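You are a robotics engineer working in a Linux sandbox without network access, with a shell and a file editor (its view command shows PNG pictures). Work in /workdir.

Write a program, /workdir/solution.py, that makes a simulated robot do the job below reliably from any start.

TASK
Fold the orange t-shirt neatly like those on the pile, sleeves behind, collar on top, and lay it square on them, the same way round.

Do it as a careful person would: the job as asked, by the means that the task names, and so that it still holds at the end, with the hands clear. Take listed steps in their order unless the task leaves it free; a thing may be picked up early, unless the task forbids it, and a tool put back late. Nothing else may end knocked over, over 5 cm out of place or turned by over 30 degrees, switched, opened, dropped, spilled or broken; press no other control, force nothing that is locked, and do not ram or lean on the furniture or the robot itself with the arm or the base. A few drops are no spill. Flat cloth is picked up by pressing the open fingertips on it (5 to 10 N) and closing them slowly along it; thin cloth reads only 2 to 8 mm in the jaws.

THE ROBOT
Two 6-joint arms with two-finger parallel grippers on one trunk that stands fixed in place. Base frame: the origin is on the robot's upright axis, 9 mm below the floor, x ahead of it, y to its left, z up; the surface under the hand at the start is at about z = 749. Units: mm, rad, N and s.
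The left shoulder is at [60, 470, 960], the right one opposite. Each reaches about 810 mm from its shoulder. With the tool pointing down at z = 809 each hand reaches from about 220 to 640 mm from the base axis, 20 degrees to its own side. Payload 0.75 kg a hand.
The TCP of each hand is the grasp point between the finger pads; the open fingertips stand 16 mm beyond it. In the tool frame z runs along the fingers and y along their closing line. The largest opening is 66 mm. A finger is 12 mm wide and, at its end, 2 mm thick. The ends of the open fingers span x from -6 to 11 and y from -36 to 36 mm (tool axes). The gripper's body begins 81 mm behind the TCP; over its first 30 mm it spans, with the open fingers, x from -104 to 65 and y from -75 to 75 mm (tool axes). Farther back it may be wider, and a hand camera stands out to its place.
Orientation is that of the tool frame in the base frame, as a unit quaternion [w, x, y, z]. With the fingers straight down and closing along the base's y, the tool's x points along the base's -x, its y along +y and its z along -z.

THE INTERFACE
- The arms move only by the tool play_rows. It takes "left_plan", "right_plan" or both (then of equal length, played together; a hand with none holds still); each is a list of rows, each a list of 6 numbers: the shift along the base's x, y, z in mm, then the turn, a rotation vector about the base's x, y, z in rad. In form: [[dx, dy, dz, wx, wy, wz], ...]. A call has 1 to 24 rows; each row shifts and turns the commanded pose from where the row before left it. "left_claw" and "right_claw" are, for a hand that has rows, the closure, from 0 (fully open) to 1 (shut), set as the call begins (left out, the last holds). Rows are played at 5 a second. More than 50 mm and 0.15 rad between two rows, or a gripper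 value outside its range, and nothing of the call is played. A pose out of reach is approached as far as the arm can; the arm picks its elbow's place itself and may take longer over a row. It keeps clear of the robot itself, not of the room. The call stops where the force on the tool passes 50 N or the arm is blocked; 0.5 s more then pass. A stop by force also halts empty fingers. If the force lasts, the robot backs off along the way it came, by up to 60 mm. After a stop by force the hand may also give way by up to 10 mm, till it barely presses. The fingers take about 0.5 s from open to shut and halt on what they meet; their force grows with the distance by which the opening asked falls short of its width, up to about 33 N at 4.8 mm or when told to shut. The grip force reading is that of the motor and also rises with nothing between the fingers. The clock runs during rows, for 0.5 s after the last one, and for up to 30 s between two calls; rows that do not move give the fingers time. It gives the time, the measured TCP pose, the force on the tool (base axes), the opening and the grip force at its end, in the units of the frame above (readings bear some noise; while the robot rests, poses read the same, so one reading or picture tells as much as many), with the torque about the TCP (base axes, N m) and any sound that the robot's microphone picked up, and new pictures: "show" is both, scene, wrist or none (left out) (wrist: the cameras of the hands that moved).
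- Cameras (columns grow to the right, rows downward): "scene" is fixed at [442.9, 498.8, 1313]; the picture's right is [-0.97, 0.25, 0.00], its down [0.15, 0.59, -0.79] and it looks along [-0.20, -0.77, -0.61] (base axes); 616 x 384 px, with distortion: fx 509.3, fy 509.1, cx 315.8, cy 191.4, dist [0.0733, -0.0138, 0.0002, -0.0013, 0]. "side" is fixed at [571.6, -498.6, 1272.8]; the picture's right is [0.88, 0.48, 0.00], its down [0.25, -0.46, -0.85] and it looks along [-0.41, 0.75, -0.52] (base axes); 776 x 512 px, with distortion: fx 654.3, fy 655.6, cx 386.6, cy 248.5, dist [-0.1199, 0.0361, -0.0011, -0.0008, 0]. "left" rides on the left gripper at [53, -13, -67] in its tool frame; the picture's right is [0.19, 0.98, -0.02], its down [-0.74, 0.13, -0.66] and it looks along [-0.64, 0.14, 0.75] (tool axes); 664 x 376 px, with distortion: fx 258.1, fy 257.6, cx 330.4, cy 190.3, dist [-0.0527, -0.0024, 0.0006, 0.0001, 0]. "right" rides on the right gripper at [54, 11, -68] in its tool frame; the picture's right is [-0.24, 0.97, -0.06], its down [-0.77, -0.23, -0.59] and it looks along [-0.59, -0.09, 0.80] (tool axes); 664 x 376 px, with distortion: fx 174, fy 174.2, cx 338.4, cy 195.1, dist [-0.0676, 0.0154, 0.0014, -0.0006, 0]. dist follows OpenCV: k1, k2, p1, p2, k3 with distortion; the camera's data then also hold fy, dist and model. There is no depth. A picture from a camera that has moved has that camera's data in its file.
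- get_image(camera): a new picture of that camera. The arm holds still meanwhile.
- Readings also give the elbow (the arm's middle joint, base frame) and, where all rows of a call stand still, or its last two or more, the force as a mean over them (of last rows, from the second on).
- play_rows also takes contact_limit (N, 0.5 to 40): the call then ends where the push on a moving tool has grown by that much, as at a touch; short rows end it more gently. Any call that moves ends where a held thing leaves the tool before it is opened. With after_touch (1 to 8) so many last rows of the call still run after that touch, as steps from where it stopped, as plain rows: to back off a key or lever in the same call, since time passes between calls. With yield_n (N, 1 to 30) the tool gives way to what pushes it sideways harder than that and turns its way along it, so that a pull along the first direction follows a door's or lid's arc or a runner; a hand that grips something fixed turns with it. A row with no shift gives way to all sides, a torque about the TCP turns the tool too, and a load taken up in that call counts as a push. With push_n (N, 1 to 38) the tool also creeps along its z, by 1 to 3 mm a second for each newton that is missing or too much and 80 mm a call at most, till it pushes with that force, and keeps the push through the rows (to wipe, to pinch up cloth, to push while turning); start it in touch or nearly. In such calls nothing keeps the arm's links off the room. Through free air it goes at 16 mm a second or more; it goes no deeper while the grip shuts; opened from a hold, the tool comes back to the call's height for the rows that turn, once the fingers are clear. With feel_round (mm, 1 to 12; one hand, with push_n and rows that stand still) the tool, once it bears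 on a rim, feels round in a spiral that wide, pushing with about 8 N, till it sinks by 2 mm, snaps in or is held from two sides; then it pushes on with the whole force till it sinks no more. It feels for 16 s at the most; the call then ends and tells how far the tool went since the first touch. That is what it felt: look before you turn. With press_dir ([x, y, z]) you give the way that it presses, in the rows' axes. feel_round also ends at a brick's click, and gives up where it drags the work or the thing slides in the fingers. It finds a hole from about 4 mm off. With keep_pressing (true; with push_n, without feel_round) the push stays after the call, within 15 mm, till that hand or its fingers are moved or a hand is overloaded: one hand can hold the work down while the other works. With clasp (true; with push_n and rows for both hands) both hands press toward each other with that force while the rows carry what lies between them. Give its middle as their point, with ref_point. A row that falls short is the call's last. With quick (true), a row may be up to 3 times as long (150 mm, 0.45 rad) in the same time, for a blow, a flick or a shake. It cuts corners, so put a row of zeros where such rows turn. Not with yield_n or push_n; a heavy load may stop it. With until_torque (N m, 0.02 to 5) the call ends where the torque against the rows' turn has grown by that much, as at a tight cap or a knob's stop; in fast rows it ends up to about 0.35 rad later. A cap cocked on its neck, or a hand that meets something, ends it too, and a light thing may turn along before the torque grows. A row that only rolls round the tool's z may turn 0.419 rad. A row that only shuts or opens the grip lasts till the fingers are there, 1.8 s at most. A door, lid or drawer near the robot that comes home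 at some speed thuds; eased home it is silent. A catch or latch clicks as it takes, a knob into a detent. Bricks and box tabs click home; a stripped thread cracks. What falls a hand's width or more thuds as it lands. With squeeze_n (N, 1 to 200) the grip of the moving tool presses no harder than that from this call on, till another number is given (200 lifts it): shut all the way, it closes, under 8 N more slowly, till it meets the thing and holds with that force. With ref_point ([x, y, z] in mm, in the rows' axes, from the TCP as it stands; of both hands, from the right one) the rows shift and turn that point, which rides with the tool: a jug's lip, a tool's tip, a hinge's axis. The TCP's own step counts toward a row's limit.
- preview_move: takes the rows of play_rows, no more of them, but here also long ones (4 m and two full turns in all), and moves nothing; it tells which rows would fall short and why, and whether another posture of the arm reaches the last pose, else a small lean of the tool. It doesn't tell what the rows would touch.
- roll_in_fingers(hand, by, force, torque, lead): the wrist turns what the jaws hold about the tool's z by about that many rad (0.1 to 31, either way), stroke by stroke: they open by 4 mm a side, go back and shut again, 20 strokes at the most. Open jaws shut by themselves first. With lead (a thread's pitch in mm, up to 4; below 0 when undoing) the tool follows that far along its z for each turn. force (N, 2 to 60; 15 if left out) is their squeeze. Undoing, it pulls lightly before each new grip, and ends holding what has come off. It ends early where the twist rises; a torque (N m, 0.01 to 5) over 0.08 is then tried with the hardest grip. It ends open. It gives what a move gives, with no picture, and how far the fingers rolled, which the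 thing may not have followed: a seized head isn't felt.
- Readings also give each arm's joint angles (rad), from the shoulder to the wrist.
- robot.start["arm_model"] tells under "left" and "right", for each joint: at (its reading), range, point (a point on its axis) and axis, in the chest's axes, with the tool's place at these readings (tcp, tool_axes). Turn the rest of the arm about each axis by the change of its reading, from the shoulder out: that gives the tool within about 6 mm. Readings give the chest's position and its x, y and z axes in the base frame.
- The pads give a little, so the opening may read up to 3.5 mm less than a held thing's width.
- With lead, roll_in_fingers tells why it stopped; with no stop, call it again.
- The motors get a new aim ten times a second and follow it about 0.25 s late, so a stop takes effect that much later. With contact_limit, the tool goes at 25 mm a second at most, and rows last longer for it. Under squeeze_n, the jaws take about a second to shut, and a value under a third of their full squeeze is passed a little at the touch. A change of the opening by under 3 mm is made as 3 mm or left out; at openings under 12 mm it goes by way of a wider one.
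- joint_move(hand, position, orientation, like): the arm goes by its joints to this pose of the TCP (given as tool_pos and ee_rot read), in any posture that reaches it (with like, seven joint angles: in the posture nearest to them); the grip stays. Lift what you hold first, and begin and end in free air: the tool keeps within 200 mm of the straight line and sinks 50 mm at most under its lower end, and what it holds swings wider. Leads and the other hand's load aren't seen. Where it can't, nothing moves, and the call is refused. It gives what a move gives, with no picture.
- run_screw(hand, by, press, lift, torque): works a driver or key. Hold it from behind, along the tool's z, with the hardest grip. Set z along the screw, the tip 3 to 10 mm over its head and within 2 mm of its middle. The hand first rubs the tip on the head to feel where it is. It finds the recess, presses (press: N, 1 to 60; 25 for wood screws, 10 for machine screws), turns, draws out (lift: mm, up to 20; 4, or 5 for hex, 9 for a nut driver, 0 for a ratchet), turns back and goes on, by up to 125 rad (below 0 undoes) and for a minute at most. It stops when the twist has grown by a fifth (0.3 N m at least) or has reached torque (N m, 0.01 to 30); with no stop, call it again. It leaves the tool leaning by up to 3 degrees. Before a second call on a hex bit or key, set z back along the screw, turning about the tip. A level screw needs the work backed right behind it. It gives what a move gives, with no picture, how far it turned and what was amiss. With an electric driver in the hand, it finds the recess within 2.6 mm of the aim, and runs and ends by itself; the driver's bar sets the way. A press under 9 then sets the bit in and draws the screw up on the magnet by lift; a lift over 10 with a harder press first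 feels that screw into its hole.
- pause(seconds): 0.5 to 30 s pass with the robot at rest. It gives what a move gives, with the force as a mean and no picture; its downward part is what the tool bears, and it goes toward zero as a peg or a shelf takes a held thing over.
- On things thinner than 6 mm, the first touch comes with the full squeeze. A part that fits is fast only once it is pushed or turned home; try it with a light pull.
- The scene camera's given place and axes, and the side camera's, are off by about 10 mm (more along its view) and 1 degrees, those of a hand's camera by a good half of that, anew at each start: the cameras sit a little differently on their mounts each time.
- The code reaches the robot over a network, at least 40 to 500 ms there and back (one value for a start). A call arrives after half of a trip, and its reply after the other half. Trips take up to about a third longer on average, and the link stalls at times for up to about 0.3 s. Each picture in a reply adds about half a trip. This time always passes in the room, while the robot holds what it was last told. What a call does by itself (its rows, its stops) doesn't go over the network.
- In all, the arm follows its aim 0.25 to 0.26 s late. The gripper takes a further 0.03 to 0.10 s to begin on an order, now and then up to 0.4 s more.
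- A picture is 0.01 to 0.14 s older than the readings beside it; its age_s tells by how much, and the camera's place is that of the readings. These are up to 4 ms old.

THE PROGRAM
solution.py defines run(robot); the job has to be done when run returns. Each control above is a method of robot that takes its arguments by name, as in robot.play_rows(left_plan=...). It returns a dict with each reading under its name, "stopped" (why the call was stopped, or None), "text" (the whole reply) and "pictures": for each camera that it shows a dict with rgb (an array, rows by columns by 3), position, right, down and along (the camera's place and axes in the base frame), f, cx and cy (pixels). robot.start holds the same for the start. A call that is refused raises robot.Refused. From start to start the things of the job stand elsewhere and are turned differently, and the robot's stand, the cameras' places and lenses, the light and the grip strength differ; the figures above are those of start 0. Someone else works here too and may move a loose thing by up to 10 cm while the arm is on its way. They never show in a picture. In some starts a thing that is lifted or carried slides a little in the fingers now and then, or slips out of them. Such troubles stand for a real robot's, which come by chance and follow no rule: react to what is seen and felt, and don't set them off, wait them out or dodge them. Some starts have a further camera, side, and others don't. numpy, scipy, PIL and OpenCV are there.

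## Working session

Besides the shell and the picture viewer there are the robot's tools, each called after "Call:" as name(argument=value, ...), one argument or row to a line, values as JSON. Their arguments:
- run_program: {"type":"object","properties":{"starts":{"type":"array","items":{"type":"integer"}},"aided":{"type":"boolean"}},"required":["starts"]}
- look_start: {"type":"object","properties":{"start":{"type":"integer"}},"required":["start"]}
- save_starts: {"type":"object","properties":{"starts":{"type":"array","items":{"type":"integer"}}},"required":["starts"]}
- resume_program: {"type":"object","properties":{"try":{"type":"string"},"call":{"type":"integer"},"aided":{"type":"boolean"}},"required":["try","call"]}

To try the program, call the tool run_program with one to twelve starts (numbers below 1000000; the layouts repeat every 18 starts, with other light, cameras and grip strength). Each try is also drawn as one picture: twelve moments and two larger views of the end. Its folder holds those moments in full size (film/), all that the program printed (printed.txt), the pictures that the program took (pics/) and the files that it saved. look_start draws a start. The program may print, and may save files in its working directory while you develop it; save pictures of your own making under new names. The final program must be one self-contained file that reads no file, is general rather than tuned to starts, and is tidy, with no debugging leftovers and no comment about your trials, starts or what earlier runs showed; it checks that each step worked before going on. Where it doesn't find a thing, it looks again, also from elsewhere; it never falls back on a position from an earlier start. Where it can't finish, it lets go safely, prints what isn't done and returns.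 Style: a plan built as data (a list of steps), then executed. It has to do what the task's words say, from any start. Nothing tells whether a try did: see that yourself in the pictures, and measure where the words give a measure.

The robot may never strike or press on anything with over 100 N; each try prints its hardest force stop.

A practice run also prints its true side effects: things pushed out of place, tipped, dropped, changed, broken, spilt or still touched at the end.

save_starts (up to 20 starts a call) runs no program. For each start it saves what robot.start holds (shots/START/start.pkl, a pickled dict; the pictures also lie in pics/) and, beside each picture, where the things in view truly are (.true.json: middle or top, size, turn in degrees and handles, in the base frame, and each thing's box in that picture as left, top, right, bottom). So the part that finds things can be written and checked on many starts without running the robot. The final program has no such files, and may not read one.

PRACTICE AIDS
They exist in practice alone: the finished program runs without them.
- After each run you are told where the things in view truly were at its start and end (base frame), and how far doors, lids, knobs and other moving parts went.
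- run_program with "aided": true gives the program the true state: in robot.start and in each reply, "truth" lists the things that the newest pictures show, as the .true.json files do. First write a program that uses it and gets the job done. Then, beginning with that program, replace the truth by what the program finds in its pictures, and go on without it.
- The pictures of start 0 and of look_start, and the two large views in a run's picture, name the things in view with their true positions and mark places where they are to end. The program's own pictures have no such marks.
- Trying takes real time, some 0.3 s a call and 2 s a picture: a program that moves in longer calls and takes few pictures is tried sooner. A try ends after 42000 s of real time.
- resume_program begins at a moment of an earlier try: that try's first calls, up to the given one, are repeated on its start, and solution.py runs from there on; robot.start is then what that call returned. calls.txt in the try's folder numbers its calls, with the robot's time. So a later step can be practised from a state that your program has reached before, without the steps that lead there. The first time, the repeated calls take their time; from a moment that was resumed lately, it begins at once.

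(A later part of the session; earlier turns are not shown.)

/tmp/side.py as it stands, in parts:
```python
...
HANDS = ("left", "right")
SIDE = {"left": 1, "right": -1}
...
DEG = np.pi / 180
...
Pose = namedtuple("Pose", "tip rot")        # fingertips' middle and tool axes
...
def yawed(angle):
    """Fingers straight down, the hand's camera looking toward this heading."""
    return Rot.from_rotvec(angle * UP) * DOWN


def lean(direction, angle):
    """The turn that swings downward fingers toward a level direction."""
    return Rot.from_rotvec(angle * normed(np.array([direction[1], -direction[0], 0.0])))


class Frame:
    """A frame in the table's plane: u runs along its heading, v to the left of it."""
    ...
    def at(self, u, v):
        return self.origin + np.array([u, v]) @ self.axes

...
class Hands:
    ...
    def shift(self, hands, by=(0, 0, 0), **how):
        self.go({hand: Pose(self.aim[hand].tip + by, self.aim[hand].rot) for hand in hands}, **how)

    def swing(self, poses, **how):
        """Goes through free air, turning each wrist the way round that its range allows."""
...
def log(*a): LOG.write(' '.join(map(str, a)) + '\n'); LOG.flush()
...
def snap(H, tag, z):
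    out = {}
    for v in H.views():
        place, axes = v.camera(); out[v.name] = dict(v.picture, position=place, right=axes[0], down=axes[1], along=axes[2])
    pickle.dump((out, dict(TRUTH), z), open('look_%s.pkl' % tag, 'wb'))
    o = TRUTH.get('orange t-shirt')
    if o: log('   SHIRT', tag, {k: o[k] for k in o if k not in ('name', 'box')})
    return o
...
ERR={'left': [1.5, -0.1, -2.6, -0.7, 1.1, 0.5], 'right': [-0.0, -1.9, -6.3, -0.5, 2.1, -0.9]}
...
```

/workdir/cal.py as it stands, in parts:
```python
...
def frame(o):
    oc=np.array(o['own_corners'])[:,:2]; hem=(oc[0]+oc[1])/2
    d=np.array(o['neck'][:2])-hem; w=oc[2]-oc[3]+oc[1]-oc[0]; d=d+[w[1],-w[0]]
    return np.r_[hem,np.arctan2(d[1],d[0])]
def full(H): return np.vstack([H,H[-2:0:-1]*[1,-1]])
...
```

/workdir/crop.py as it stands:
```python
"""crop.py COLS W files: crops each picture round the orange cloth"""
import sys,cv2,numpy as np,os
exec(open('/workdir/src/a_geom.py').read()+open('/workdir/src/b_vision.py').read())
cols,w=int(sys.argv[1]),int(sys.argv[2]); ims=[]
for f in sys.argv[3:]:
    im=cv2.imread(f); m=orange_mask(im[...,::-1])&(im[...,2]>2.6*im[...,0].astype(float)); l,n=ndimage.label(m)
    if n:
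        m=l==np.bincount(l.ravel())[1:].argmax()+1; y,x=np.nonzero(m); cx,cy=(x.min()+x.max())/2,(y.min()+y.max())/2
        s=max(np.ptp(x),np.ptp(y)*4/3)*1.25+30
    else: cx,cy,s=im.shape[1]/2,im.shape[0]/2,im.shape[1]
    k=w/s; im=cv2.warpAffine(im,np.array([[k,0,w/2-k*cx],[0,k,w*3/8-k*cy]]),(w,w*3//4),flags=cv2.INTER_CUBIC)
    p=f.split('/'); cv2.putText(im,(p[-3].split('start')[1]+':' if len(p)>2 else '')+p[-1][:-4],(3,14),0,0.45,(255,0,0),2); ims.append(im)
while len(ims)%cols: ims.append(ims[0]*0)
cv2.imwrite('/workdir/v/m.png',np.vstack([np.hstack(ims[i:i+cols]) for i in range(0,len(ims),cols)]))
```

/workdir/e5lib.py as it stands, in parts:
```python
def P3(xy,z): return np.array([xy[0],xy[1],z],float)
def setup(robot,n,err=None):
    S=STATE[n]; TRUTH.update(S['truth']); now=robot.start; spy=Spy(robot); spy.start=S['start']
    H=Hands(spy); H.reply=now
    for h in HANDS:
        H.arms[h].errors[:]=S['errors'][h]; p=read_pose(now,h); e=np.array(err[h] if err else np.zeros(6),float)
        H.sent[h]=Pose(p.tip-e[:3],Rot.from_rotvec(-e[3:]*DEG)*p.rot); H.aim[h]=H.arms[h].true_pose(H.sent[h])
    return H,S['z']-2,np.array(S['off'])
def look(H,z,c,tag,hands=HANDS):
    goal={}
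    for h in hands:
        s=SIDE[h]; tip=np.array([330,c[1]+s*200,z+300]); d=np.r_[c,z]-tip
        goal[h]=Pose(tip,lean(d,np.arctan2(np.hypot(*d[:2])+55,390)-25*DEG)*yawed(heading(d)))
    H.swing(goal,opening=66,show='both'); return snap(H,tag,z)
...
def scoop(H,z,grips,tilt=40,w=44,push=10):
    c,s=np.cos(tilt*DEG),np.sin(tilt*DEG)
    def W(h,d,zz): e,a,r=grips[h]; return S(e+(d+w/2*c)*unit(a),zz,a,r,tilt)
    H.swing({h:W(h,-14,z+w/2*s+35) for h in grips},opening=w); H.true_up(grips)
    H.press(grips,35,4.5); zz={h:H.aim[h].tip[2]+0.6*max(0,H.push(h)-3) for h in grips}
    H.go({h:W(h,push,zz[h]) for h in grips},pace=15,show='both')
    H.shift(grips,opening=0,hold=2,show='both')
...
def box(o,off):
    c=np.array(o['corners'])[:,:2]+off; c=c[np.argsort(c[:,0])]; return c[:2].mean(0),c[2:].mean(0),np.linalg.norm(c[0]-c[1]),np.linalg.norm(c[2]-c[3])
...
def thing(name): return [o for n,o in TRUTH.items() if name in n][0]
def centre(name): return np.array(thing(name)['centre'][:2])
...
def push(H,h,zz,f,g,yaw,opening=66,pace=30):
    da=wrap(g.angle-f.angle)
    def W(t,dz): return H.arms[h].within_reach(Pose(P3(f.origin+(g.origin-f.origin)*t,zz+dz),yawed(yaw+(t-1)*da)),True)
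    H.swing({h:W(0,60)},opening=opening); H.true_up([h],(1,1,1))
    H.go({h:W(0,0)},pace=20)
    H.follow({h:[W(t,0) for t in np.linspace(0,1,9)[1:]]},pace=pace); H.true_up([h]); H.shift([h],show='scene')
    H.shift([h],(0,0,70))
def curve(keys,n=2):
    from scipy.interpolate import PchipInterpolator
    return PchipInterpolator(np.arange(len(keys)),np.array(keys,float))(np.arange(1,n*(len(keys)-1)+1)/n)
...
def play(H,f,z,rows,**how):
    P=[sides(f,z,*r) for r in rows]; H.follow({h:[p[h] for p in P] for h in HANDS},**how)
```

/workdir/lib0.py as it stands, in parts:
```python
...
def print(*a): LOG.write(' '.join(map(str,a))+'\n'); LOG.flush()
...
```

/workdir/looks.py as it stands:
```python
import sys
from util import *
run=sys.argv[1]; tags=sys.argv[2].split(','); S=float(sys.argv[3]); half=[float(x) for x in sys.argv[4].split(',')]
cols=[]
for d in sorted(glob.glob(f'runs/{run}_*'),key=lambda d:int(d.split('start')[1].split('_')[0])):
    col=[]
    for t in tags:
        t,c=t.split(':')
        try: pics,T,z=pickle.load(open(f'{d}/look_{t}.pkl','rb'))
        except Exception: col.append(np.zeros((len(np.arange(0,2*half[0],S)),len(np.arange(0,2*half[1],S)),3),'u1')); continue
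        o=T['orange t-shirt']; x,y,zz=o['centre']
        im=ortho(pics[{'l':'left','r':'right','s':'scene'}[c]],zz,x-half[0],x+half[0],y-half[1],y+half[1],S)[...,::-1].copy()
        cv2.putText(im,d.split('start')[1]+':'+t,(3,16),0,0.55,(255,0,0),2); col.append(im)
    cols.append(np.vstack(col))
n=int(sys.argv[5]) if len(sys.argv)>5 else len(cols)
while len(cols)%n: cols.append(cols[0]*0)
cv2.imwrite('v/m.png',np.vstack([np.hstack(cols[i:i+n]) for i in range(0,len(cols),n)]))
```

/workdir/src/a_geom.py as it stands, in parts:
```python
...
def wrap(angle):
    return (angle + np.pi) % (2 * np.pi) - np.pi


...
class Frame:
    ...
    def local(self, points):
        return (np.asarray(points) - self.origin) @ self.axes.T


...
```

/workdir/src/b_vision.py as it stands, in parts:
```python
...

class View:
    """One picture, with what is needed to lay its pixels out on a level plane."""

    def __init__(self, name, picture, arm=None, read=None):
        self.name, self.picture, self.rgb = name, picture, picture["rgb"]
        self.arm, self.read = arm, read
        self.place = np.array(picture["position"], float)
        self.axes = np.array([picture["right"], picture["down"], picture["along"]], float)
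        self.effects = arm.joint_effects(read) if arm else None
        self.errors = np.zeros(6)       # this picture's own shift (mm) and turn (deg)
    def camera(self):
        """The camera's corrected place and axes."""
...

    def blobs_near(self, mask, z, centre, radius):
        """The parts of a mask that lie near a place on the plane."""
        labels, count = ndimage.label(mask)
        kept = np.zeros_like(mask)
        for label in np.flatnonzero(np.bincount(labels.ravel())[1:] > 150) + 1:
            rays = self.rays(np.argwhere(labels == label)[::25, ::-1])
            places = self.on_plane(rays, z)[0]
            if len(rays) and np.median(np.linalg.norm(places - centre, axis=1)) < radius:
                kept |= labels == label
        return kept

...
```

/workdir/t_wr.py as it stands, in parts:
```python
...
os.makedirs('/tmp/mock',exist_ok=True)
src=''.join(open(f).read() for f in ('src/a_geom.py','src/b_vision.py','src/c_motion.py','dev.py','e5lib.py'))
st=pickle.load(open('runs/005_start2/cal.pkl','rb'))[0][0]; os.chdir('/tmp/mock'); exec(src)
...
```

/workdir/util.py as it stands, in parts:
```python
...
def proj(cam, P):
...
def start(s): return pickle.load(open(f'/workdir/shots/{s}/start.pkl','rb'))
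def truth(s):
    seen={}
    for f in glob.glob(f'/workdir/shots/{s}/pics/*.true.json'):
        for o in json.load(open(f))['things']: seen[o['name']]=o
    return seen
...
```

```bash
cd /workdir && ./lg runs/018_start2/log.txt 430 | tail -22; python crop.py 4 400 $(ls runs/018_start2/pics/*scene.png | tail -n +4) ; cp v/m.png v/a.png; python looks.py 018 folded:l,folded:r,near:l,near:r 0.9 150,150 1; python -c "
import cv2; im=cv2.imread('/workdir/v/m.png'); import numpy as np; im=np.hstack(np.split(im,4)); cv2.imwrite('/workdir/v/m.png',np.vstack([cv2.imread('/workdir/v/a.png'),cv2.resize(im,(1600,400))]))"
```

```text
9 shift r aim [255 -76 759] err [5.4 -7.3 0.8] z [2 31 -95] q [19 30 -129] Fz 0.9 w 20.0
10 play l aim [268 131 831] err [-1.1 4.1 -6.7] z [-0 -21 -98] q [11 45 -129] Fz -2.3 w 20.4
10 play r aim [257 -129 831] err [1.5 -6.2 -7.1] z [2 21 -98] q [10 45 -124] Fz -3.2 w 20.0
11 swing<look l aim [330 200 1031] err [-2.3 -1.1 -8.2] z [1 -14 -99] q [7 84 -47] Fz -2.9 w 65.9
11 swing<look r aim [330 -200 1031] err [-4.9 -0.4 -6.8] z [1 14 -99] q [8 87 -49] Fz -3.0 w 65.9
 SHIRT folded {'centre': [341,5,746],'corners': [[428,-91,749],[436,97,753],[248,113,761],[229,-83,740]],'top_z': 783,'own_corners': [[265,70,744],[258,-83,750],[323,45,745],[314,-19,758]],'lies_open': 0.32,'neck': [224,8,734]}
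12 swing r aim [319 -381 991] err [-0 1.7 3.5] z [0 0 -100] q [2 84 -3] Fz 1.9 w 65.9
13 swing<push l aim [340 2 797] err [-1.3 7.1 -2 ] z [0 0 -100] q [-1 70 56] Fz 0.4 w 65.9
14 push l aim [340 2 737] err [1 2.9 3.8] z [0 0 -100] q [-1 65 56] Fz 4.4 w 65.9
15 push l aim [585 0 737] err [-7.2 -16 11 ] z [62 -23 -75] q [-34 35 65] Fz 10.3 w 65.9
16 shift<push l aim [585 0 737] err [-6.2 -13.9 11.2] z [62 -23 -75] q [-33 35 64] Fz 6.7 w 65.1
17 shift<push l aim [585 0 807] err [2.1 8.5 -19.4] z [62 -23 -75] q [-28 41 59] Fz -2.4 w 65.9
18 swing l aim [300 260 1031] err [2.5 -5.2 1.3] z [6 -19 -98] q [8 79 -33] Fz 2.1 w 65.9
19 swing<push r aim [386 -358 819] err [-7.2 -2.9 4 ] z [0 0 -100] q [2 52 -3] Fz 1.3 w 65.9
20 push r aim [386 -358 759] err [3.8 0.4 5.7] z [0 0 -100] q [2 41 -3] Fz 3.7 w 65.9
21 push r aim [335 0 759] err [6.8 -8.6 -2.9] z [0 0 -100] q [1 69 57] Fz 2.9 w 65.9
22 shift<push r aim [335 0 759] err [3.7 -2.2 -2.2] z [0 0 -100] q [1 70 57] Fz 2.6 w 65.9
23 shift<push r aim [335 0 829] err [-0.8 -1.5 -21 ] z [0 0 -100] q [1 78 57] Fz -1.5 w 65.9
24 swing<look l aim [330 200 1031] err [-1.9 4.8 -2.4] z [12 -18 -98] q [3 76 -13] Fz -2.2 w 65.9
24 swing<look r aim [330 -200 1031] err [1.2 0.7 -1.1] z [12 18 -98] q [5 78 -15] Fz 1.5 w 65.9
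 SHIRT near {'centre': [578,-8,745],'corners': [[642,-122,747],[690,61,751],[510,116,763],[465,-89,737]],'top_z': 782,'own_corners': [[517,71,744],[477,-73,746],[569,34,744],[545,-27,753]],'lies_open': 0.32,'neck': [466,19,734]}
{'name': 'folded blue kids t-shirt','centre': [348,-21,762],'corners': [[429,-118,769],[440,68,753],[237,50,760],[233,-88,756]],'top_z': 775.0} {'name': 'folded teal kids t-shirt','centre': [342,-19,742],'corners': [[419,-119,749],[441,62,733],[232,58,746],[224,-82,746]],'top_z': 753.0}
```

View /workdir/v/m.png

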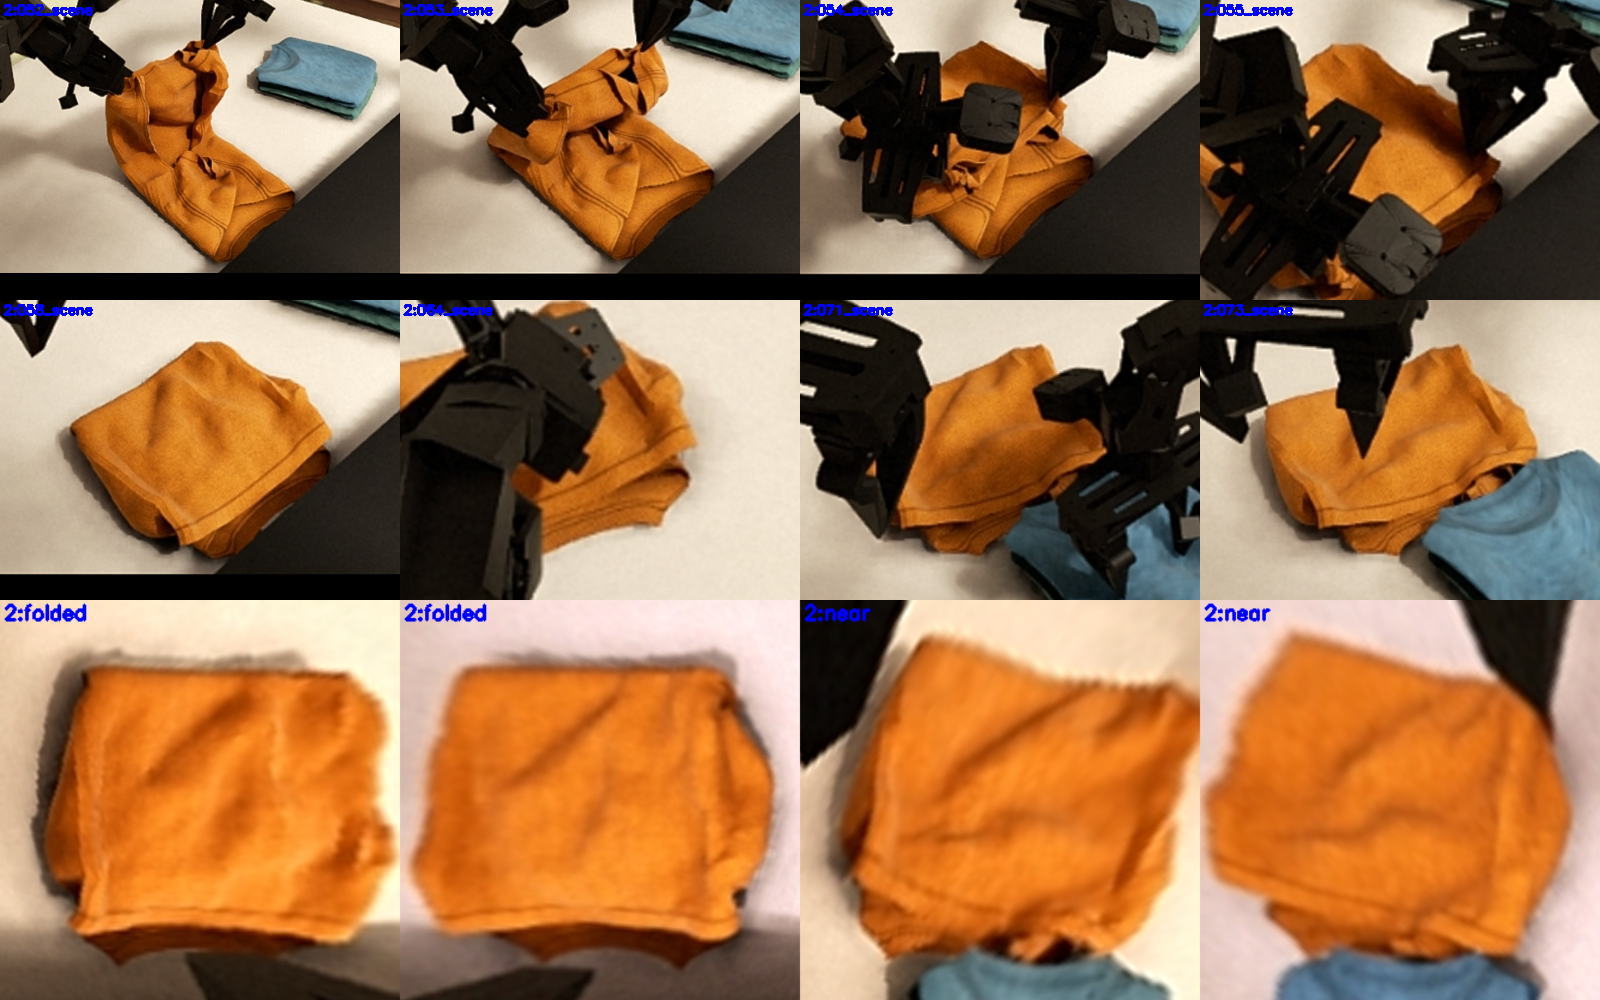

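```bash
cd /workdir && python crop.py 3 560 runs/018_start2/pics/051_*.png runs/018_start2/pics/05[23]_scene.png runs/017_start2/pics/052_scene.png
```

```text
(no output)
```

View /workdir/v/m.png

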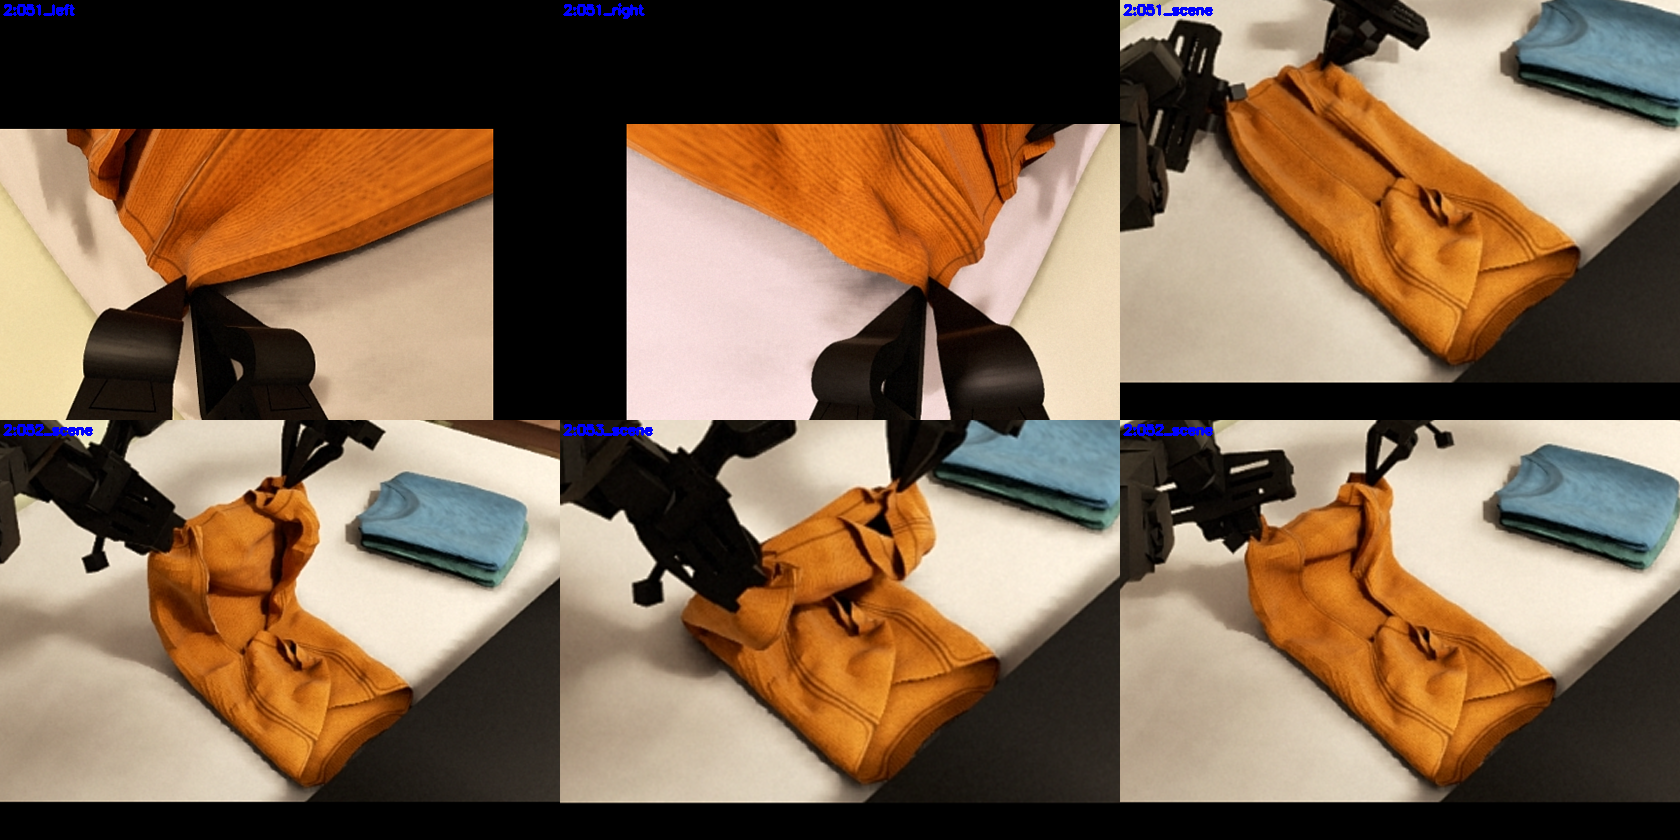

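```bash
cd /workdir && grep SHIRT runs/009_start2/log.txt | cut -c1-420; cat > e19.py <<'E'
def run(robot):
    H,z,off=setup(robot,2,ERR); pile=Frame(np.array([387,-355])+off,19*DEG)
    H.swing({'left':Pose(np.array([300,260,z+300]),lean((0.3,-1),.2)*yawed(-1.2))})
    push(H,'right',z+28,pile,Frame((310,5),0),0)
    o=look(H,z,(440,0),'near'); log(thing('blue kids'),thing('teal'))
    f=Frame(np.array([642,-8])+off,-2*DEG); half=93; u0=-48
    scoop(H,z,{h:(f.at(u0-14,SIDE[h]*half),f.angle-SIDE[h]*62*DEG,SIDE[h]*90) for h in HANDS},tilt=39,w=58,push=16)
    play(H,f,z,curve([(u0,20,68,28,39,90),(u0-15,80,72,25,42,70),(u0-60,160,76,15,48,35),(u0-130,225,78,5,50,10),(u0-170,255,78,0,50,0)]),show='scene',pace=35)
    p=Frame(centre('blue kids')+off,-3*DEG)
    K=curve([(-40,255,78,0,50,0),(-70,235,78,0,50,0),(-60,205,78,0,50,0),(-20,170,78,0,48,8),(20,130,78,0,45,30),(52,92,78,0,42,60),(68,62,78,0,40,88)])
    play(H,p,z,K[:3],show='scene',pace=30); play(H,p,z,K[3:8],show='scene',pace=30); play(H,p,z,K[8:],show='scene',pace=30)
    H.shift(HANDS,opening=30,hold=1)
    play(H,p,z,[(68,68,115,0,40,88),(68,130,135,0,25,88)],pace=25)
    o=look(H,z+40,(330,0),'laid'); log(thing('blue kids'),thing('teal'))
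    push(H,'right',z+36,Frame(centre('teal')+off,-3*DEG),Frame(pile.origin+[3,-20],pile.angle),pile.angle)
    H.swing({'right':Pose(P3(pile.at(-70,0),z+260),yawed(pile.angle))},opening=66,show='both'); snap(H,'end',z); log(thing('blue kids'),thing('teal'))
E
./mk e19.py 009_start2
```

```text
   SHIRT folded {'centre': [528.0, -7.0, 747.0], 'corners': [[638.0, -110.0, 741.0], [645.0, 94.0, 748.0], [441.0, 94.0, 745.0], [433.0, -94.0, 737.0]], 'top_z': 771.0, 'own_corners': [[643.0, 39.0, 743.0], [635.0, -52.0, 749.0], [536.0, -13.0, 738.0], [504.0, 20.0, 756.0]], 'lies_open': 0.29, 'neck': [630.0, -15.0, 741.0]}
   RISK left [ 336. -280.  977.] [-0. 11. 11.] False
   RISK left [ 328. -279.  966.] [-0.  8. 11.] False
   RISK left [ 331. -279.  952.] [-0.  7. 11.] False
   RISK left [ 338. -280.  936.] [-0.  6. 11.] False
   RISK left [ 355. -281.  919.] [-0.  7.  9.] False
   RISK left [ 378. -282.  901.] [-0. 15.  5.] False
   RISK left [ 398. -283.  881.] [-0. 13. -3.] False
   RISK left [ 418. -284.  861.] [ -0.  19. -14.] False
   RISK left [ 435. -285.  841.] [ -0.  26. -26.] False
   RISK left [ 450. -286.  823.] [ -0.  32. -40.] False
   RISK left [ 459. -286.  807.] [ -0.  37. -53.] False
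   RISK left [ 466. -286.  793.] [ -0.  41. -65.] False
   RISK left [ 466. -286.  793.] [ -0.  41. -65.] False
   RISK left [ 467. -250.  799.] [ -0.  39. -64.] False
   RISK left [ 468. -230.  861.] [ -0.  19. -63.] False
```

Call:
resume_program(
  try="009_start2",
  call=41,
  aided=true,
)

```text
start 2: the program ran to its end; ended at 144 s after 24 calls; force stops 0; side effects: kid pile was pushed out of place; picture: runs/019_start2/film.png
truly, at the start (base frame, mm): orange t-shirt middle [434.0, 71.0, 735.0], its own corners (two of the hem, then the upper outer ends) [[217.0, -114.0, 735.0], [190.0, 218.0, 735.0], [528.0, 331.0, 736.0], [569.0, -172.0, 736.0]], the middle of its top edge [636.0, 87.0, 734.0], 100% lying open; folded blue kids t-shirt middle [395.0, -358.0, 763.0]
truly, at the end (base frame, mm): orange t-shirt middle [366.0, -421.0, 758.0], its own corners (two of the hem, then the upper outer ends) [[391.0, -449.0, 755.0], [454.0, -429.0, 752.0], [355.0, -416.0, 773.0], [336.0, -392.0, 747.0]], the middle of its top edge [431.0, -399.0, 766.0], 17% lying open; folded blue kids t-shirt middle [321.0, -39.0, 760.0]; folded teal kids t-shirt middle [317.0, -28.0, 742.0]
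```

```bash
cd /workdir && ./lg runs/019_start2/log.txt 430 | tail -32; python crop.py 4 400 $(ls runs/019_start2/pics/*scene.png | tail -n +3) $(ls runs/019_start2/pics/*right.png | tail -n 1)
```

```text
8 swing<scoop l aim [586 77 784] err [-10.2 4.3 -4.9] z [28 -57 -78] q [39 34 29] Fz 2.4 w 58.1
8 swing<scoop r aim [580 -94 784] err [-7.9 -4.7 -7.7] z [31 55 -78] q [41 34 27] Fz 2.9 w 58.1
9 press<scoop l aim [586 77 749] err [2.5 -4.1 8.6] z [28 -57 -78] q [43 33 26] Fz 10.4 w 57.4
9 press<scoop r aim [580 -94 749] err [1 -1.5 2.3] z [31 55 -78] q [46 31 23] Fz 8.4 w 57.7
10 scoop l aim [599 50 753] err [9 5.7 4.1] z [28 -57 -78] q [35 37 36] Fz 7.8 w 57.7
10 scoop r aim [595 -68 752] err [8.4 -10.6 -1.1] z [31 55 -78] q [38 34 32] Fz 6.1 w 57.7
11 shift<scoop l aim [599 50 753] err [3.6 4.1 -5.9] z [28 -57 -78] q [35 37 36] Fz 2.7 w 0.0
11 shift<scoop r aim [595 -68 752] err [1.4 -5.7 -8.8] z [31 55 -78] q [38 34 33] Fz 3.3 w 6.3
12 play l aim [425 75 986] err [9.1 -1.6 -11.7] z [-3 -77 -64] q [55 59 -86] Fz -1.2 w 0.0
12 play r aim [420 -81 986] err [10.2 -0.5 -13 ] z [3 77 -64] q [56 56 -86] Fz -2.0 w 5.9
13 play l aim [256 57 952] err [6.7 -2 3.8] z [-4 -76 -64] q [68 39 -94] Fz 2.0 w 0.0
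13 play r aim [248 -99 952] err [5.8 0.7 3.3] z [4 76 -64] q [70 36 -95] Fz 2.5 w 5.9
14 play l aim [343 52 861] err [-0 -1.2 -0.8] z [-4 -71 -71] q [68 40 -74] Fz 0.2 w 0.0
14 play r aim [334 -104 861] err [-1 -1 -1.8] z [4 71 -71] q [76 38 -84] Fz 0.9 w 5.9
15 play l aim [391 50 793] err [-0.9 -0.6 -1.8] z [-3 -64 -77] q [63 38 -14] Fz 2.6 w 0.0
15 play r aim [382 -106 793] err [-3 0 -1.5] z [3 64 -77] q [73 36 -28] Fz 2.4 w 5.5
16 shift l aim [391 50 793] err [-0.9 -0.5 -2.5] z [-3 -64 -77] q [63 38 -14] Fz -0.2 w 30.0
16 shift r aim [382 -106 793] err [-1.4 -1 -2.2] z [3 64 -77] q [73 36 -27] Fz 1.0 w 30.3
17 play l aim [393 106 861] err [3.5 3.8 -12.5] z [-2 -42 -91] q [29 49 17] Fz -3.0 w 30.0
17 play r aim [379 -163 861] err [1.3 -4.2 -10.7] z [2 42 -91] q [32 46 12] Fz -3.1 w 30.3
18 swing<look l aim [330 200 1071] err [1.4 1.6 -7.2] z [-0 -14 -99] q [7 93 -48] Fz -2.4 w 65.9
18 swing<look r aim [330 -200 1071] err [2.4 -4.2 -10.5] z [-0 14 -99] q [8 94 -51] Fz -3.0 w 65.9
 SHIRT laid {'centre': [296,-102,784],'corners': [[356,-169,774],[335,-2,805],[267,1,810],[238,-187,768]],'top_z': 834,'own_corners': [[316,-112,782],[376,-112,798],[274,-99,802],[271,-74,779]],'lies_open': 0.16,'neck': [360,-86,817]}
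{'name': 'folded blue kids t-shirt','centre': [320,-22,761],'corners': [[388,-129,753],[423,51,770],[219,63,761],[200,-74,756]],'top_z': 774.0} {'name': 'folded teal kids t-shirt','centre': [316,-18,742],'corners': [[381,-128,733],[422,49,750],[215,71,739],[191,-67,746]],'top_z': 753.0}
19 swing<push r aim [315 -21 827] err [-0.3 -10.4 -3.2] z [0 0 -100] q [1 72 61] Fz 0.5 w 65.9
20 push r aim [315 -21 767] err [3.6 0.1 5.9] z [0 0 -100] q [1 65 61] Fz 6.8 w 65.9
21 push r aim [389 -378 767] err [-0.7 5.7 0.1] z [0 0 -100] q [2 43 -6] Fz -3.4 w 65.9
22 shift<push r aim [389 -378 767] err [-0.5 2.1 0.3] z [0 0 -100] q [2 42 -7] Fz -2.5 w 65.9
23 shift<push r aim [389 -378 837] err [-6.2 -1.6 -3.1] z [0 0 -100] q [2 54 -7] Fz -2.4 w 65.9
24 swing r aim [319 -381 991] err [-3.1 -7.6 -3.9] z [0 0 -100] q [2 83 -3] Fz -2.6 w 65.9
 SHIRT end {'centre': [366,-421,758],'corners': [[426,-498,761],[441,-365,743],[340,-316,780],[304,-502,771]],'top_z': 796,'own_corners': [[391,-449,755],[454,-429,752],[355,-416,773],[336,-392,747]],'lies_open': 0.17,'neck': [431,-399,766]}
{'name': 'folded blue kids t-shirt','centre': [321,-39,760],'corners': [[395,-140,765],[418,42,770],[218,39,760],[202,-97,755]],'top_z': 774.0} {'name': 'folded teal kids t-shirt','centre': [317,-28,742],'corners': [[385,-134,747],[440,17,748],[217,59,746],[191,-77,735]],'top_z': 753.0}
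```

View /workdir/v/m.png

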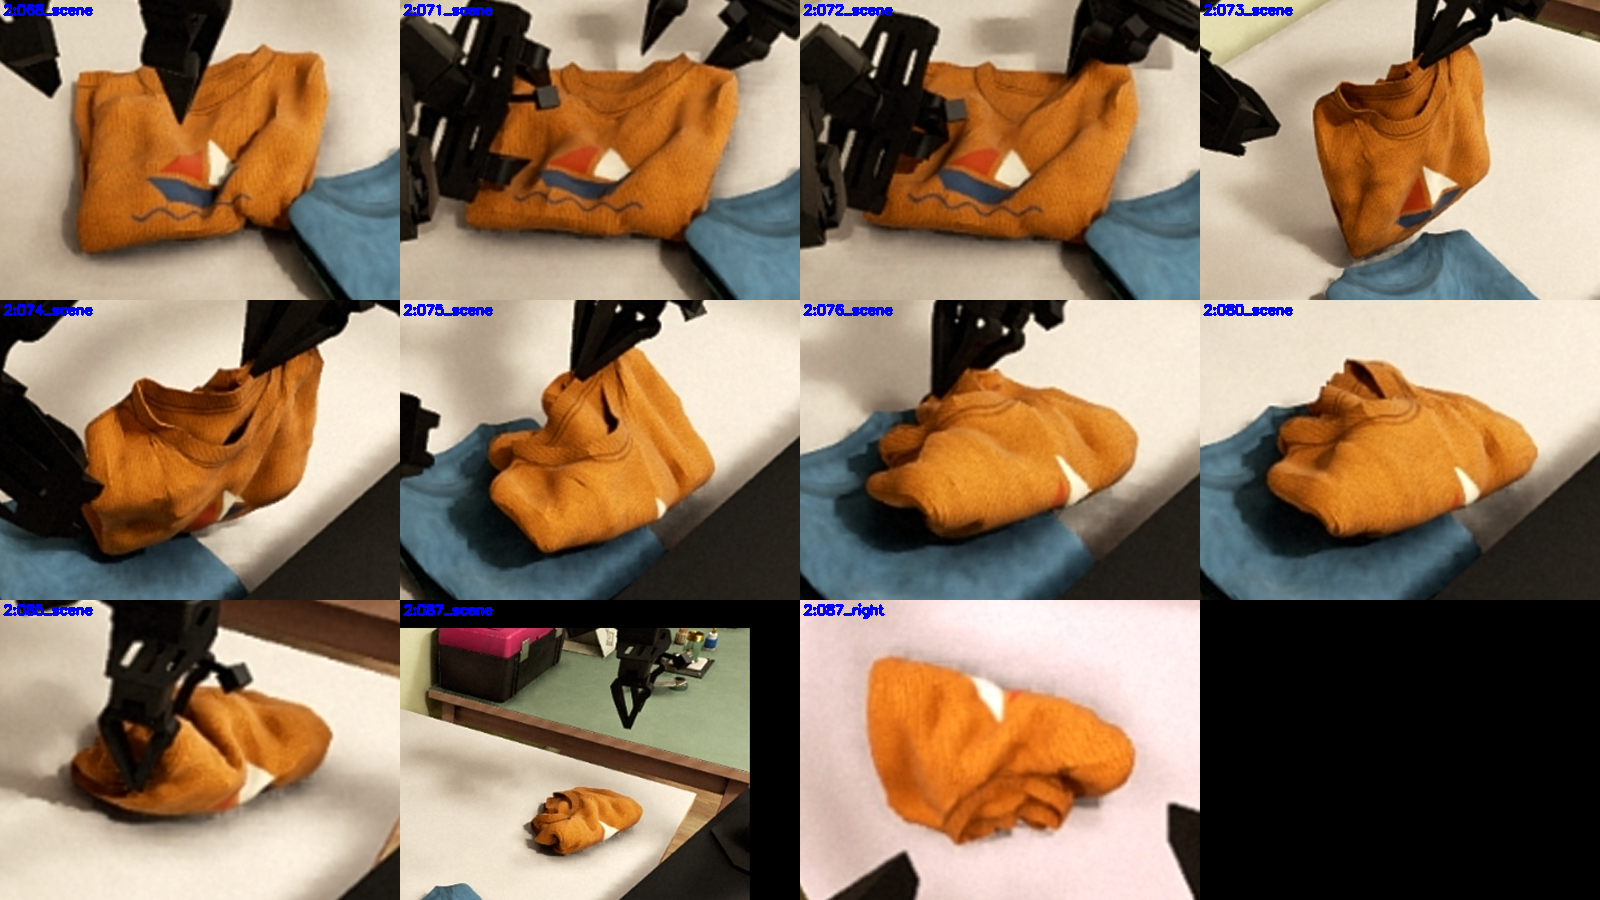

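```bash
cd /workdir && cat > t_col.py <<'E'
from util import *
np.set_printoptions(suppress=True,precision=2,linewidth=200)
rows=[];ims=[]
for s in range(18):
    st=start(s); T=truth(s); o=T.get('folded blue kids t-shirt')
    if not o: continue
    for c,p in st['pictures'].items():
        uv,ok=proj(p,np.array(o['centre'])+[0,0,10]); u,v=uv.round().astype(int); im=p['rgb'].astype(float)
        if not ok or not(5<u<im.shape[1]-5 and 5<v<im.shape[0]-5): continue
        col=np.median(im[v-4:v+5,u-4:u+5].reshape(-1,3),0); px=im[::4,::4].reshape(-1,3); m=px.min(1); w=np.median(px[m>np.percentile(m,85)],0)
        if col.max()<45: continue
        n=col/w; rows.append(np.r_[col,w,(n[2]-n[0])/(n[2]+n[0]),(n[2]-n[1])/(n[2]+n[1])]); 
print(len(rows)); print(np.percentile(rows,[0,5,50,95,100],axis=0))
for s in range(18):
    T=truth(s); o=T['orange t-shirt']; b=T.get('folded blue kids t-shirt'); oc=np.array(o['own_corners']); d=np.array(o['neck'])-(oc[0]+oc[1])/2
    print(s,np.array(o['centre'],int),round(np.degrees(np.arctan2(d[1],d[0]))),b and np.array(b['centre'],int),[k for k in T if 't-shirt' not in k])
E
python t_col.py
```

```text
28
[[ 59.    86.   103.   173.   170.   149.     0.22   0.06]
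 [ 68.35  95.15 110.75 194.   180.8  161.     0.23   0.07]
 [109.5  149.   169.   233.   230.5  213.5    0.26   0.1 ]
 [128.7  170.95 199.85 254.65 253.95 253.95   0.33   0.13]
 [136.   186.   225.   255.   255.   255.     0.33   0.14]]
0 [426  54 751] 1 [ 365 -447  779] []
1 [454  50 741] -17 [ 322 -393  769] []
2 [434  71 735] 5 [ 395 -358  763] []
3 [443 148 750] -1 [ 487 -297  778] []
4 [419 124 732] -1 [ 522 -335  760] []
5 [462  50 746] 4 [ 351 -357  774] []
6 [437  25 751] -4 [ 414 -426  779] []
7 [428  58 741] 2 [ 352 -408  769] []
8 [502 137 736] 5 [ 517 -346  764] []
9 [458 109 745] -5 [ 544 -319  773] []
10 [453  52 739] -1 [ 492 -397  767] []
11 [486 125 735] 8 [ 461 -283  762] []
12 [491 -32 738] 19 [ 355 -532  766] []
13 [496 137 746] -1 [ 406 -284  774] []
14 [468 156 744] 26 None []
15 [513 161 743] 6 [ 615 -296  771] []
16 [455 -81 740] -7 [ 384 -523  768] ['socket switch']
17 [466  27 746] -21 [ 316 -423  774] []
```

```bash
cd /workdir && python - <<'E'
s=open('src/b_vision.py').read()
s=s.replace('''class View:
''','''def tints(rgb):
    """The colour channels as shares of the pale table's."""
    rgb = cv2.GaussianBlur(rgb.astype(np.float32), (0, 0), 1.0)
    pixels = rgb[::4, ::4].reshape(-1, 3)
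    paleness = pixels.min(1)
    return cv2.split(rgb / (1 + np.median(pixels[paleness >= np.percentile(paleness, 85)], axis=0)))


def pile_mask(rgb):
    r, g, b = tints(rgb)
    cool = np.maximum(g, b)
    return ((cool - r) / (cool + r + 0.08) > 0.13) & (b > 1.15 * r)


def dark_mask(rgb):
    """The robot's own parts, and shadows too deep to see into."""
    return ndimage.binary_dilation(np.max(tints(rgb), axis=0) < 0.3, iterations=2)


class View:
''',1)
open('src/b_vision.py','w').write(s)
open('src/b2_chart.py','w').write('''# ---------------------------------------------------------------- things on the table

CELL = 2.0                  # mm
GRID = np.stack(np.meshgrid(np.arange(120, 900, CELL), np.arange(-760, 560, CELL), indexing="ij"), -1)

Box = namedtuple("Box", "frame length width")       # the frame lies in its middle


def chart(views, colour, heights):
    """For each cell of GRID: 1 where the colour stands at all these heights, 0 where not, NaN if unseen."""
    votes, weights, sight = np.zeros((3, *GRID.shape[:2]))
    for view in views:
        mask = colour(view.rgb)
        kinds = np.where(mask, 2, dark_mask(view.rgb)).astype(np.uint8)
        seen = np.min([view.from_above(kinds, GRID, z, 1) for z in heights], axis=0)
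        place = view.camera()[0]
        drop = place[2] - heights[0]
        trust = (drop / (drop ** 2 + ((GRID - place[:2]) ** 2).sum(2))) ** 2
        cloth, known = (cv2.GaussianBlur(cells.astype(float), (0, 0), 2) for cells in (seen == 2, seen != 1))
        votes, weights, sight = votes + trust * cloth, weights + trust * known, np.maximum(sight, known)
    return np.where(sight > 0.5, votes / (weights + 1e-20), np.nan)


def patches(shares):
    """The connected parts of a chart that are large enough to be a garment."""
    labels = ndimage.label(ndimage.binary_opening(shares > 0.5, iterations=2))[0]
    large = np.flatnonzero(np.bincount(labels.ravel())[1:] * CELL ** 2 > 100 ** 2) + 1
    return [ndimage.binary_fill_holes(labels == label) for label in large]


def rim(patch, shares):
    """The points of a patch's outline where the table is seen beside it."""
    table = (shares <= 0.5) & ~patch
    return GRID[(patch & ndimage.binary_dilation(table)) | (table & ndimage.binary_dilation(patch))]


def fit_box(patch, edge, toward):
    """The rectangle along a patch's edge points, headed as nearly this way as its sides allow."""
    middle, size, angle = cv2.minAreaRect(GRID[patch].astype(np.float32))
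    quarters = round(wrap(toward - angle * DEG) / (np.pi / 2))
    first = np.r_[middle, angle + 90 * quarters, np.roll(size, quarters)]

    def misses(x):
        beyond = np.abs(Frame(x[:2], x[2] * DEG).local(edge)) - x[3:] / 2
        return np.r_[beyond.max(1), 0.1 * (x - first)]

    x = least_squares(misses, first, loss="soft_l1", f_scale=2).x
    return Box(Frame(x[:2], wrap(x[2] * DEG)), x[3], x[4])


def collar_marks(view, box, z):
    """How much seam shows in the middle of a folded shirt's front end, and of its rear end."""
    u, v = np.meshgrid(np.arange(-80, -10, 1.5) + box.length / 2, np.arange(-60, 61, 1.5), indexing="ij")
    grey = np.log(8 + cv2.GaussianBlur(view.rgb.astype(np.float32).mean(2), (0, 0), 0.7))
    marks = []
    for end in (1, -1):
        top = view.from_above(grey, box.frame.origin + np.stack([end * u, v], -1) @ box.frame.axes, z, 0)
        marks.append(np.abs(ndimage.gaussian_laplace(top, 2.5))[4:-4, 4:-4].mean())
    return marks


''')
s=open('src/b_vision.py').read()
s=s.replace('''    def blobs_near(''','''    def from_above(self, image, places, z, unseen):
        """An image's values at places on the plane at height z."""
        pixels, covered = self.pixels(np.dstack([places, np.full(places.shape[:2], z)]))
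        return np.where(covered, cv2.remap(image, pixels.astype(np.float32), None, cv2.INTER_NEAREST), unseen)

    def blobs_near(''',1)
open('src/b_vision.py','w').write(s)
E
cat > t_chart.py <<'E'
import pickle,time
exec(''.join(open('src/'+f).read() for f in('a_geom.py','b_vision.py','b2_chart.py')))
np.set_printoptions(suppress=True,precision=1,linewidth=200)
ims=[]
for f,col,hs in [('007_start2/look_turned',orange_mask,(3,10)),('009_start2/look_folded',orange_mask,(4,16)),('018_start2/look_near',orange_mask,(4,16)),('018_start2/look_near',pile_mask,(8,32)),('019_start2/look_near',pile_mask,(8,32)),('016_start2/look_laid',orange_mask,(44,56)),('007_start2/look_turned',pile_mask,(8,32)),('019_start2/look_near',orange_mask,(4,16))]:
    pics,T,z=pickle.load(open(f'runs/{f}.pkl','rb')); V=[View(k,p) for k,p in pics.items()]; t=time.time()
    sh=chart(V,col,z+np.array(hs)); o=T['orange t-shirt' if col is orange_mask else 'folded blue kids t-shirt']; c=np.array(o['centre'][:2])
    P=patches(sh); p=min(P,key=lambda p:np.linalg.norm(GRID[p].mean(0)-c)); e=rim(p,sh); b=fit_box(p,e,0)
    print(f,len(P),b.frame.origin,round(b.frame.angle/DEG,1),round(b.length),round(b.width),'true',c,round(time.time()-t,2),[np.array(collar_marks(v,b,z+39))*1000 for v in V] if col is pile_mask else '')
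    im=cv2.cvtColor(np.nan_to_num(sh*200+50).astype('u1'),cv2.COLOR_GRAY2BGR); px=lambda q:((q-GRID[0,0])/CELL)[...,::-1].round().astype(int)
    for q in px(e): im[q[1],q[0]]=(0,0,255)
    cv2.polylines(im,[px(np.array([b.frame.at(i*b.length/2,j*b.width/2) for i,j in((1,1),(1,-1),(-1,-1),(-1,1))]))],True,(0,200,0))
    ims.append(cv2.resize(cv2.getRectSubPix(im,(160,240),tuple(map(float,px(c))))[::-1,::-1],None,fx=1.25,fy=1.25))
cv2.imwrite('v/m.png',np.hstack(ims))
E
python t_chart.py
```

```text
007_start2/look_turned 1 [432.4  -2.8] -1.3 423 176 true [423.   0.] 0.46 
009_start2/look_folded 2 [537.4  -7.7] -2.8 193 195 true [528.  -7.] 0.31 
018_start2/look_near 1 [572.2  -9.9] -10.5 207 222 true [578.  -8.] 0.33 
018_start2/look_near 1 [340.6 -19.9] -2.0 215 166 true [348. -21.] 0.31 [array([6.5, 2.4], dtype=float32), array([5.2, 2. ], dtype=float32), array([8.5, 2.1], dtype=float32)]
019_start2/look_near 1 [315.5 -21. ] -8.3 208 168 true [320. -22.] 0.29 [array([6.1, 2.6], dtype=float32), array([5.4, 3.5], dtype=float32), array([8.9, 4. ], dtype=float32)]
016_start2/look_laid 1 [356.7 -42.8] 2.1 175 246 true [346. -49.] 0.29 
007_start2/look_turned 1 [ 385.5 -366.6] 20.7 227 186 true [ 395. -358.] 0.29 [array([5.2, 1.7], dtype=float32), array([ 6.2, 13.4], dtype=float32), array([2.8, 6.7], dtype=float32)]
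019_start2/look_near 1 [545.5  30.8] -35.4 196 187 true [536.  38.] 0.3 
```

View /workdir/v/m.png

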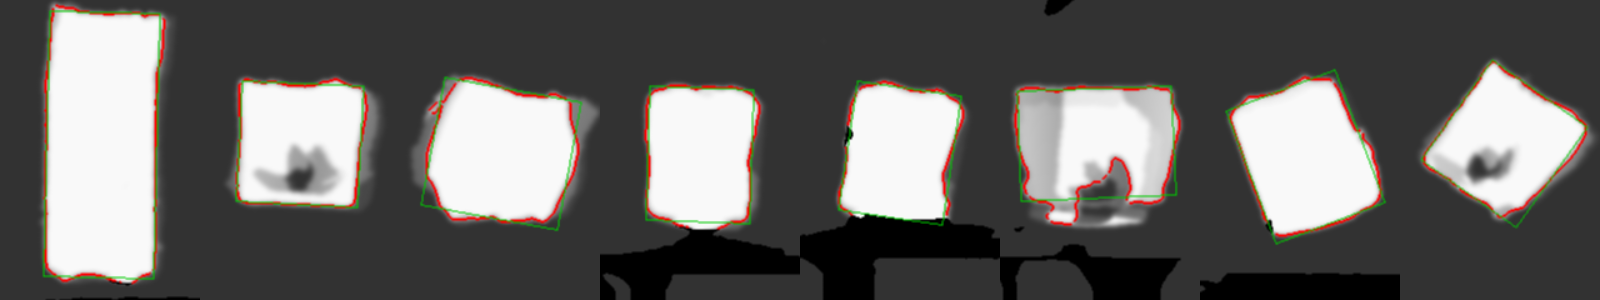

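```bash
cd /workdir && python - <<'E'
s=open('src/b2_chart.py').read()
a=s.index('def chart'); b=s.index('def patches')
s=s[:a]+'''def chart(views, colour, heights):
    """For each cell of GRID: 1 where all views allow the colour at these heights, else 0; NaN if unseen."""
    shares, blurs = [], []
    for view in views:
        kinds = np.where(ndimage.binary_fill_holes(colour(view.rgb)), 2, dark_mask(view.rgb)).astype(np.uint8)
        seen = np.min([view.from_above(kinds, GRID, z, 1) for z in heights], axis=0)
        cloth, known = (cv2.GaussianBlur(cells.astype(float), (0, 0), 1.5) for cells in (seen == 2, seen != 1))
        place = view.camera()[0]
        drop = place[2] - heights[0]
        shares.append(np.where(known > 0.6, cloth / (known + 1e-9), np.nan))
        blurs.append(np.where(known > 0.6, drop + ((GRID - place[:2]) ** 2).sum(2) / drop, np.inf))
    return np.fmin.reduce(np.where(blurs <= 1.8 * np.min(blurs, axis=0), shares, np.nan))


'''+s[b:]
open('src/b2_chart.py','w').write(s)
s=open('t_chart.py').read()
s=s.replace("im=cv2.cvtColor(np.nan_to_num(sh*200+50).astype('u1'),cv2.COLOR_GRAY2BGR);","v=[v for v in V if v.name=='left'][0]; im=np.dstack([v.from_above(v.rgb[...,k].copy(),GRID,z+hs[1],0) for k in(2,1,0)]);").replace('(8,32)','(14,30)').replace('(44,56)','(46,54)')
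open('t_chart.py','w').write(s)
E
python t_chart.py | cut -c1-100
```

```text
007_start2/look_turned 1 [433.   -2.4] -1.4 417 173 true [423.   0.] 0.32 
009_start2/look_folded 2 [537.4  -6.6] -2.7 191 190 true [528.  -7.] 0.3 
018_start2/look_near 1 [572.1  -9.9] -12.1 203 217 true [578.  -8.] 0.29 
018_start2/look_near 1 [342.  -21.4] -2.5 210 168 true [348. -21.] 0.28 [array([6.2, 2.4], dtype=flo
019_start2/look_near 1 [318.  -21.7] -7.7 202 171 true [320. -22.] 0.29 [array([6.1, 2.7], dtype=flo
016_start2/look_laid 1 [362.8 -75.1] -4.3 159 184 true [346. -49.] 0.29 
007_start2/look_turned 1 [ 385.9 -367.2] 21.2 229 189 true [ 395. -358.] 0.28 [array([5.5, 1.7], dty
019_start2/look_near 1 [554.1  25.1] -35.3 168 184 true [536.  38.] 0.29 
```

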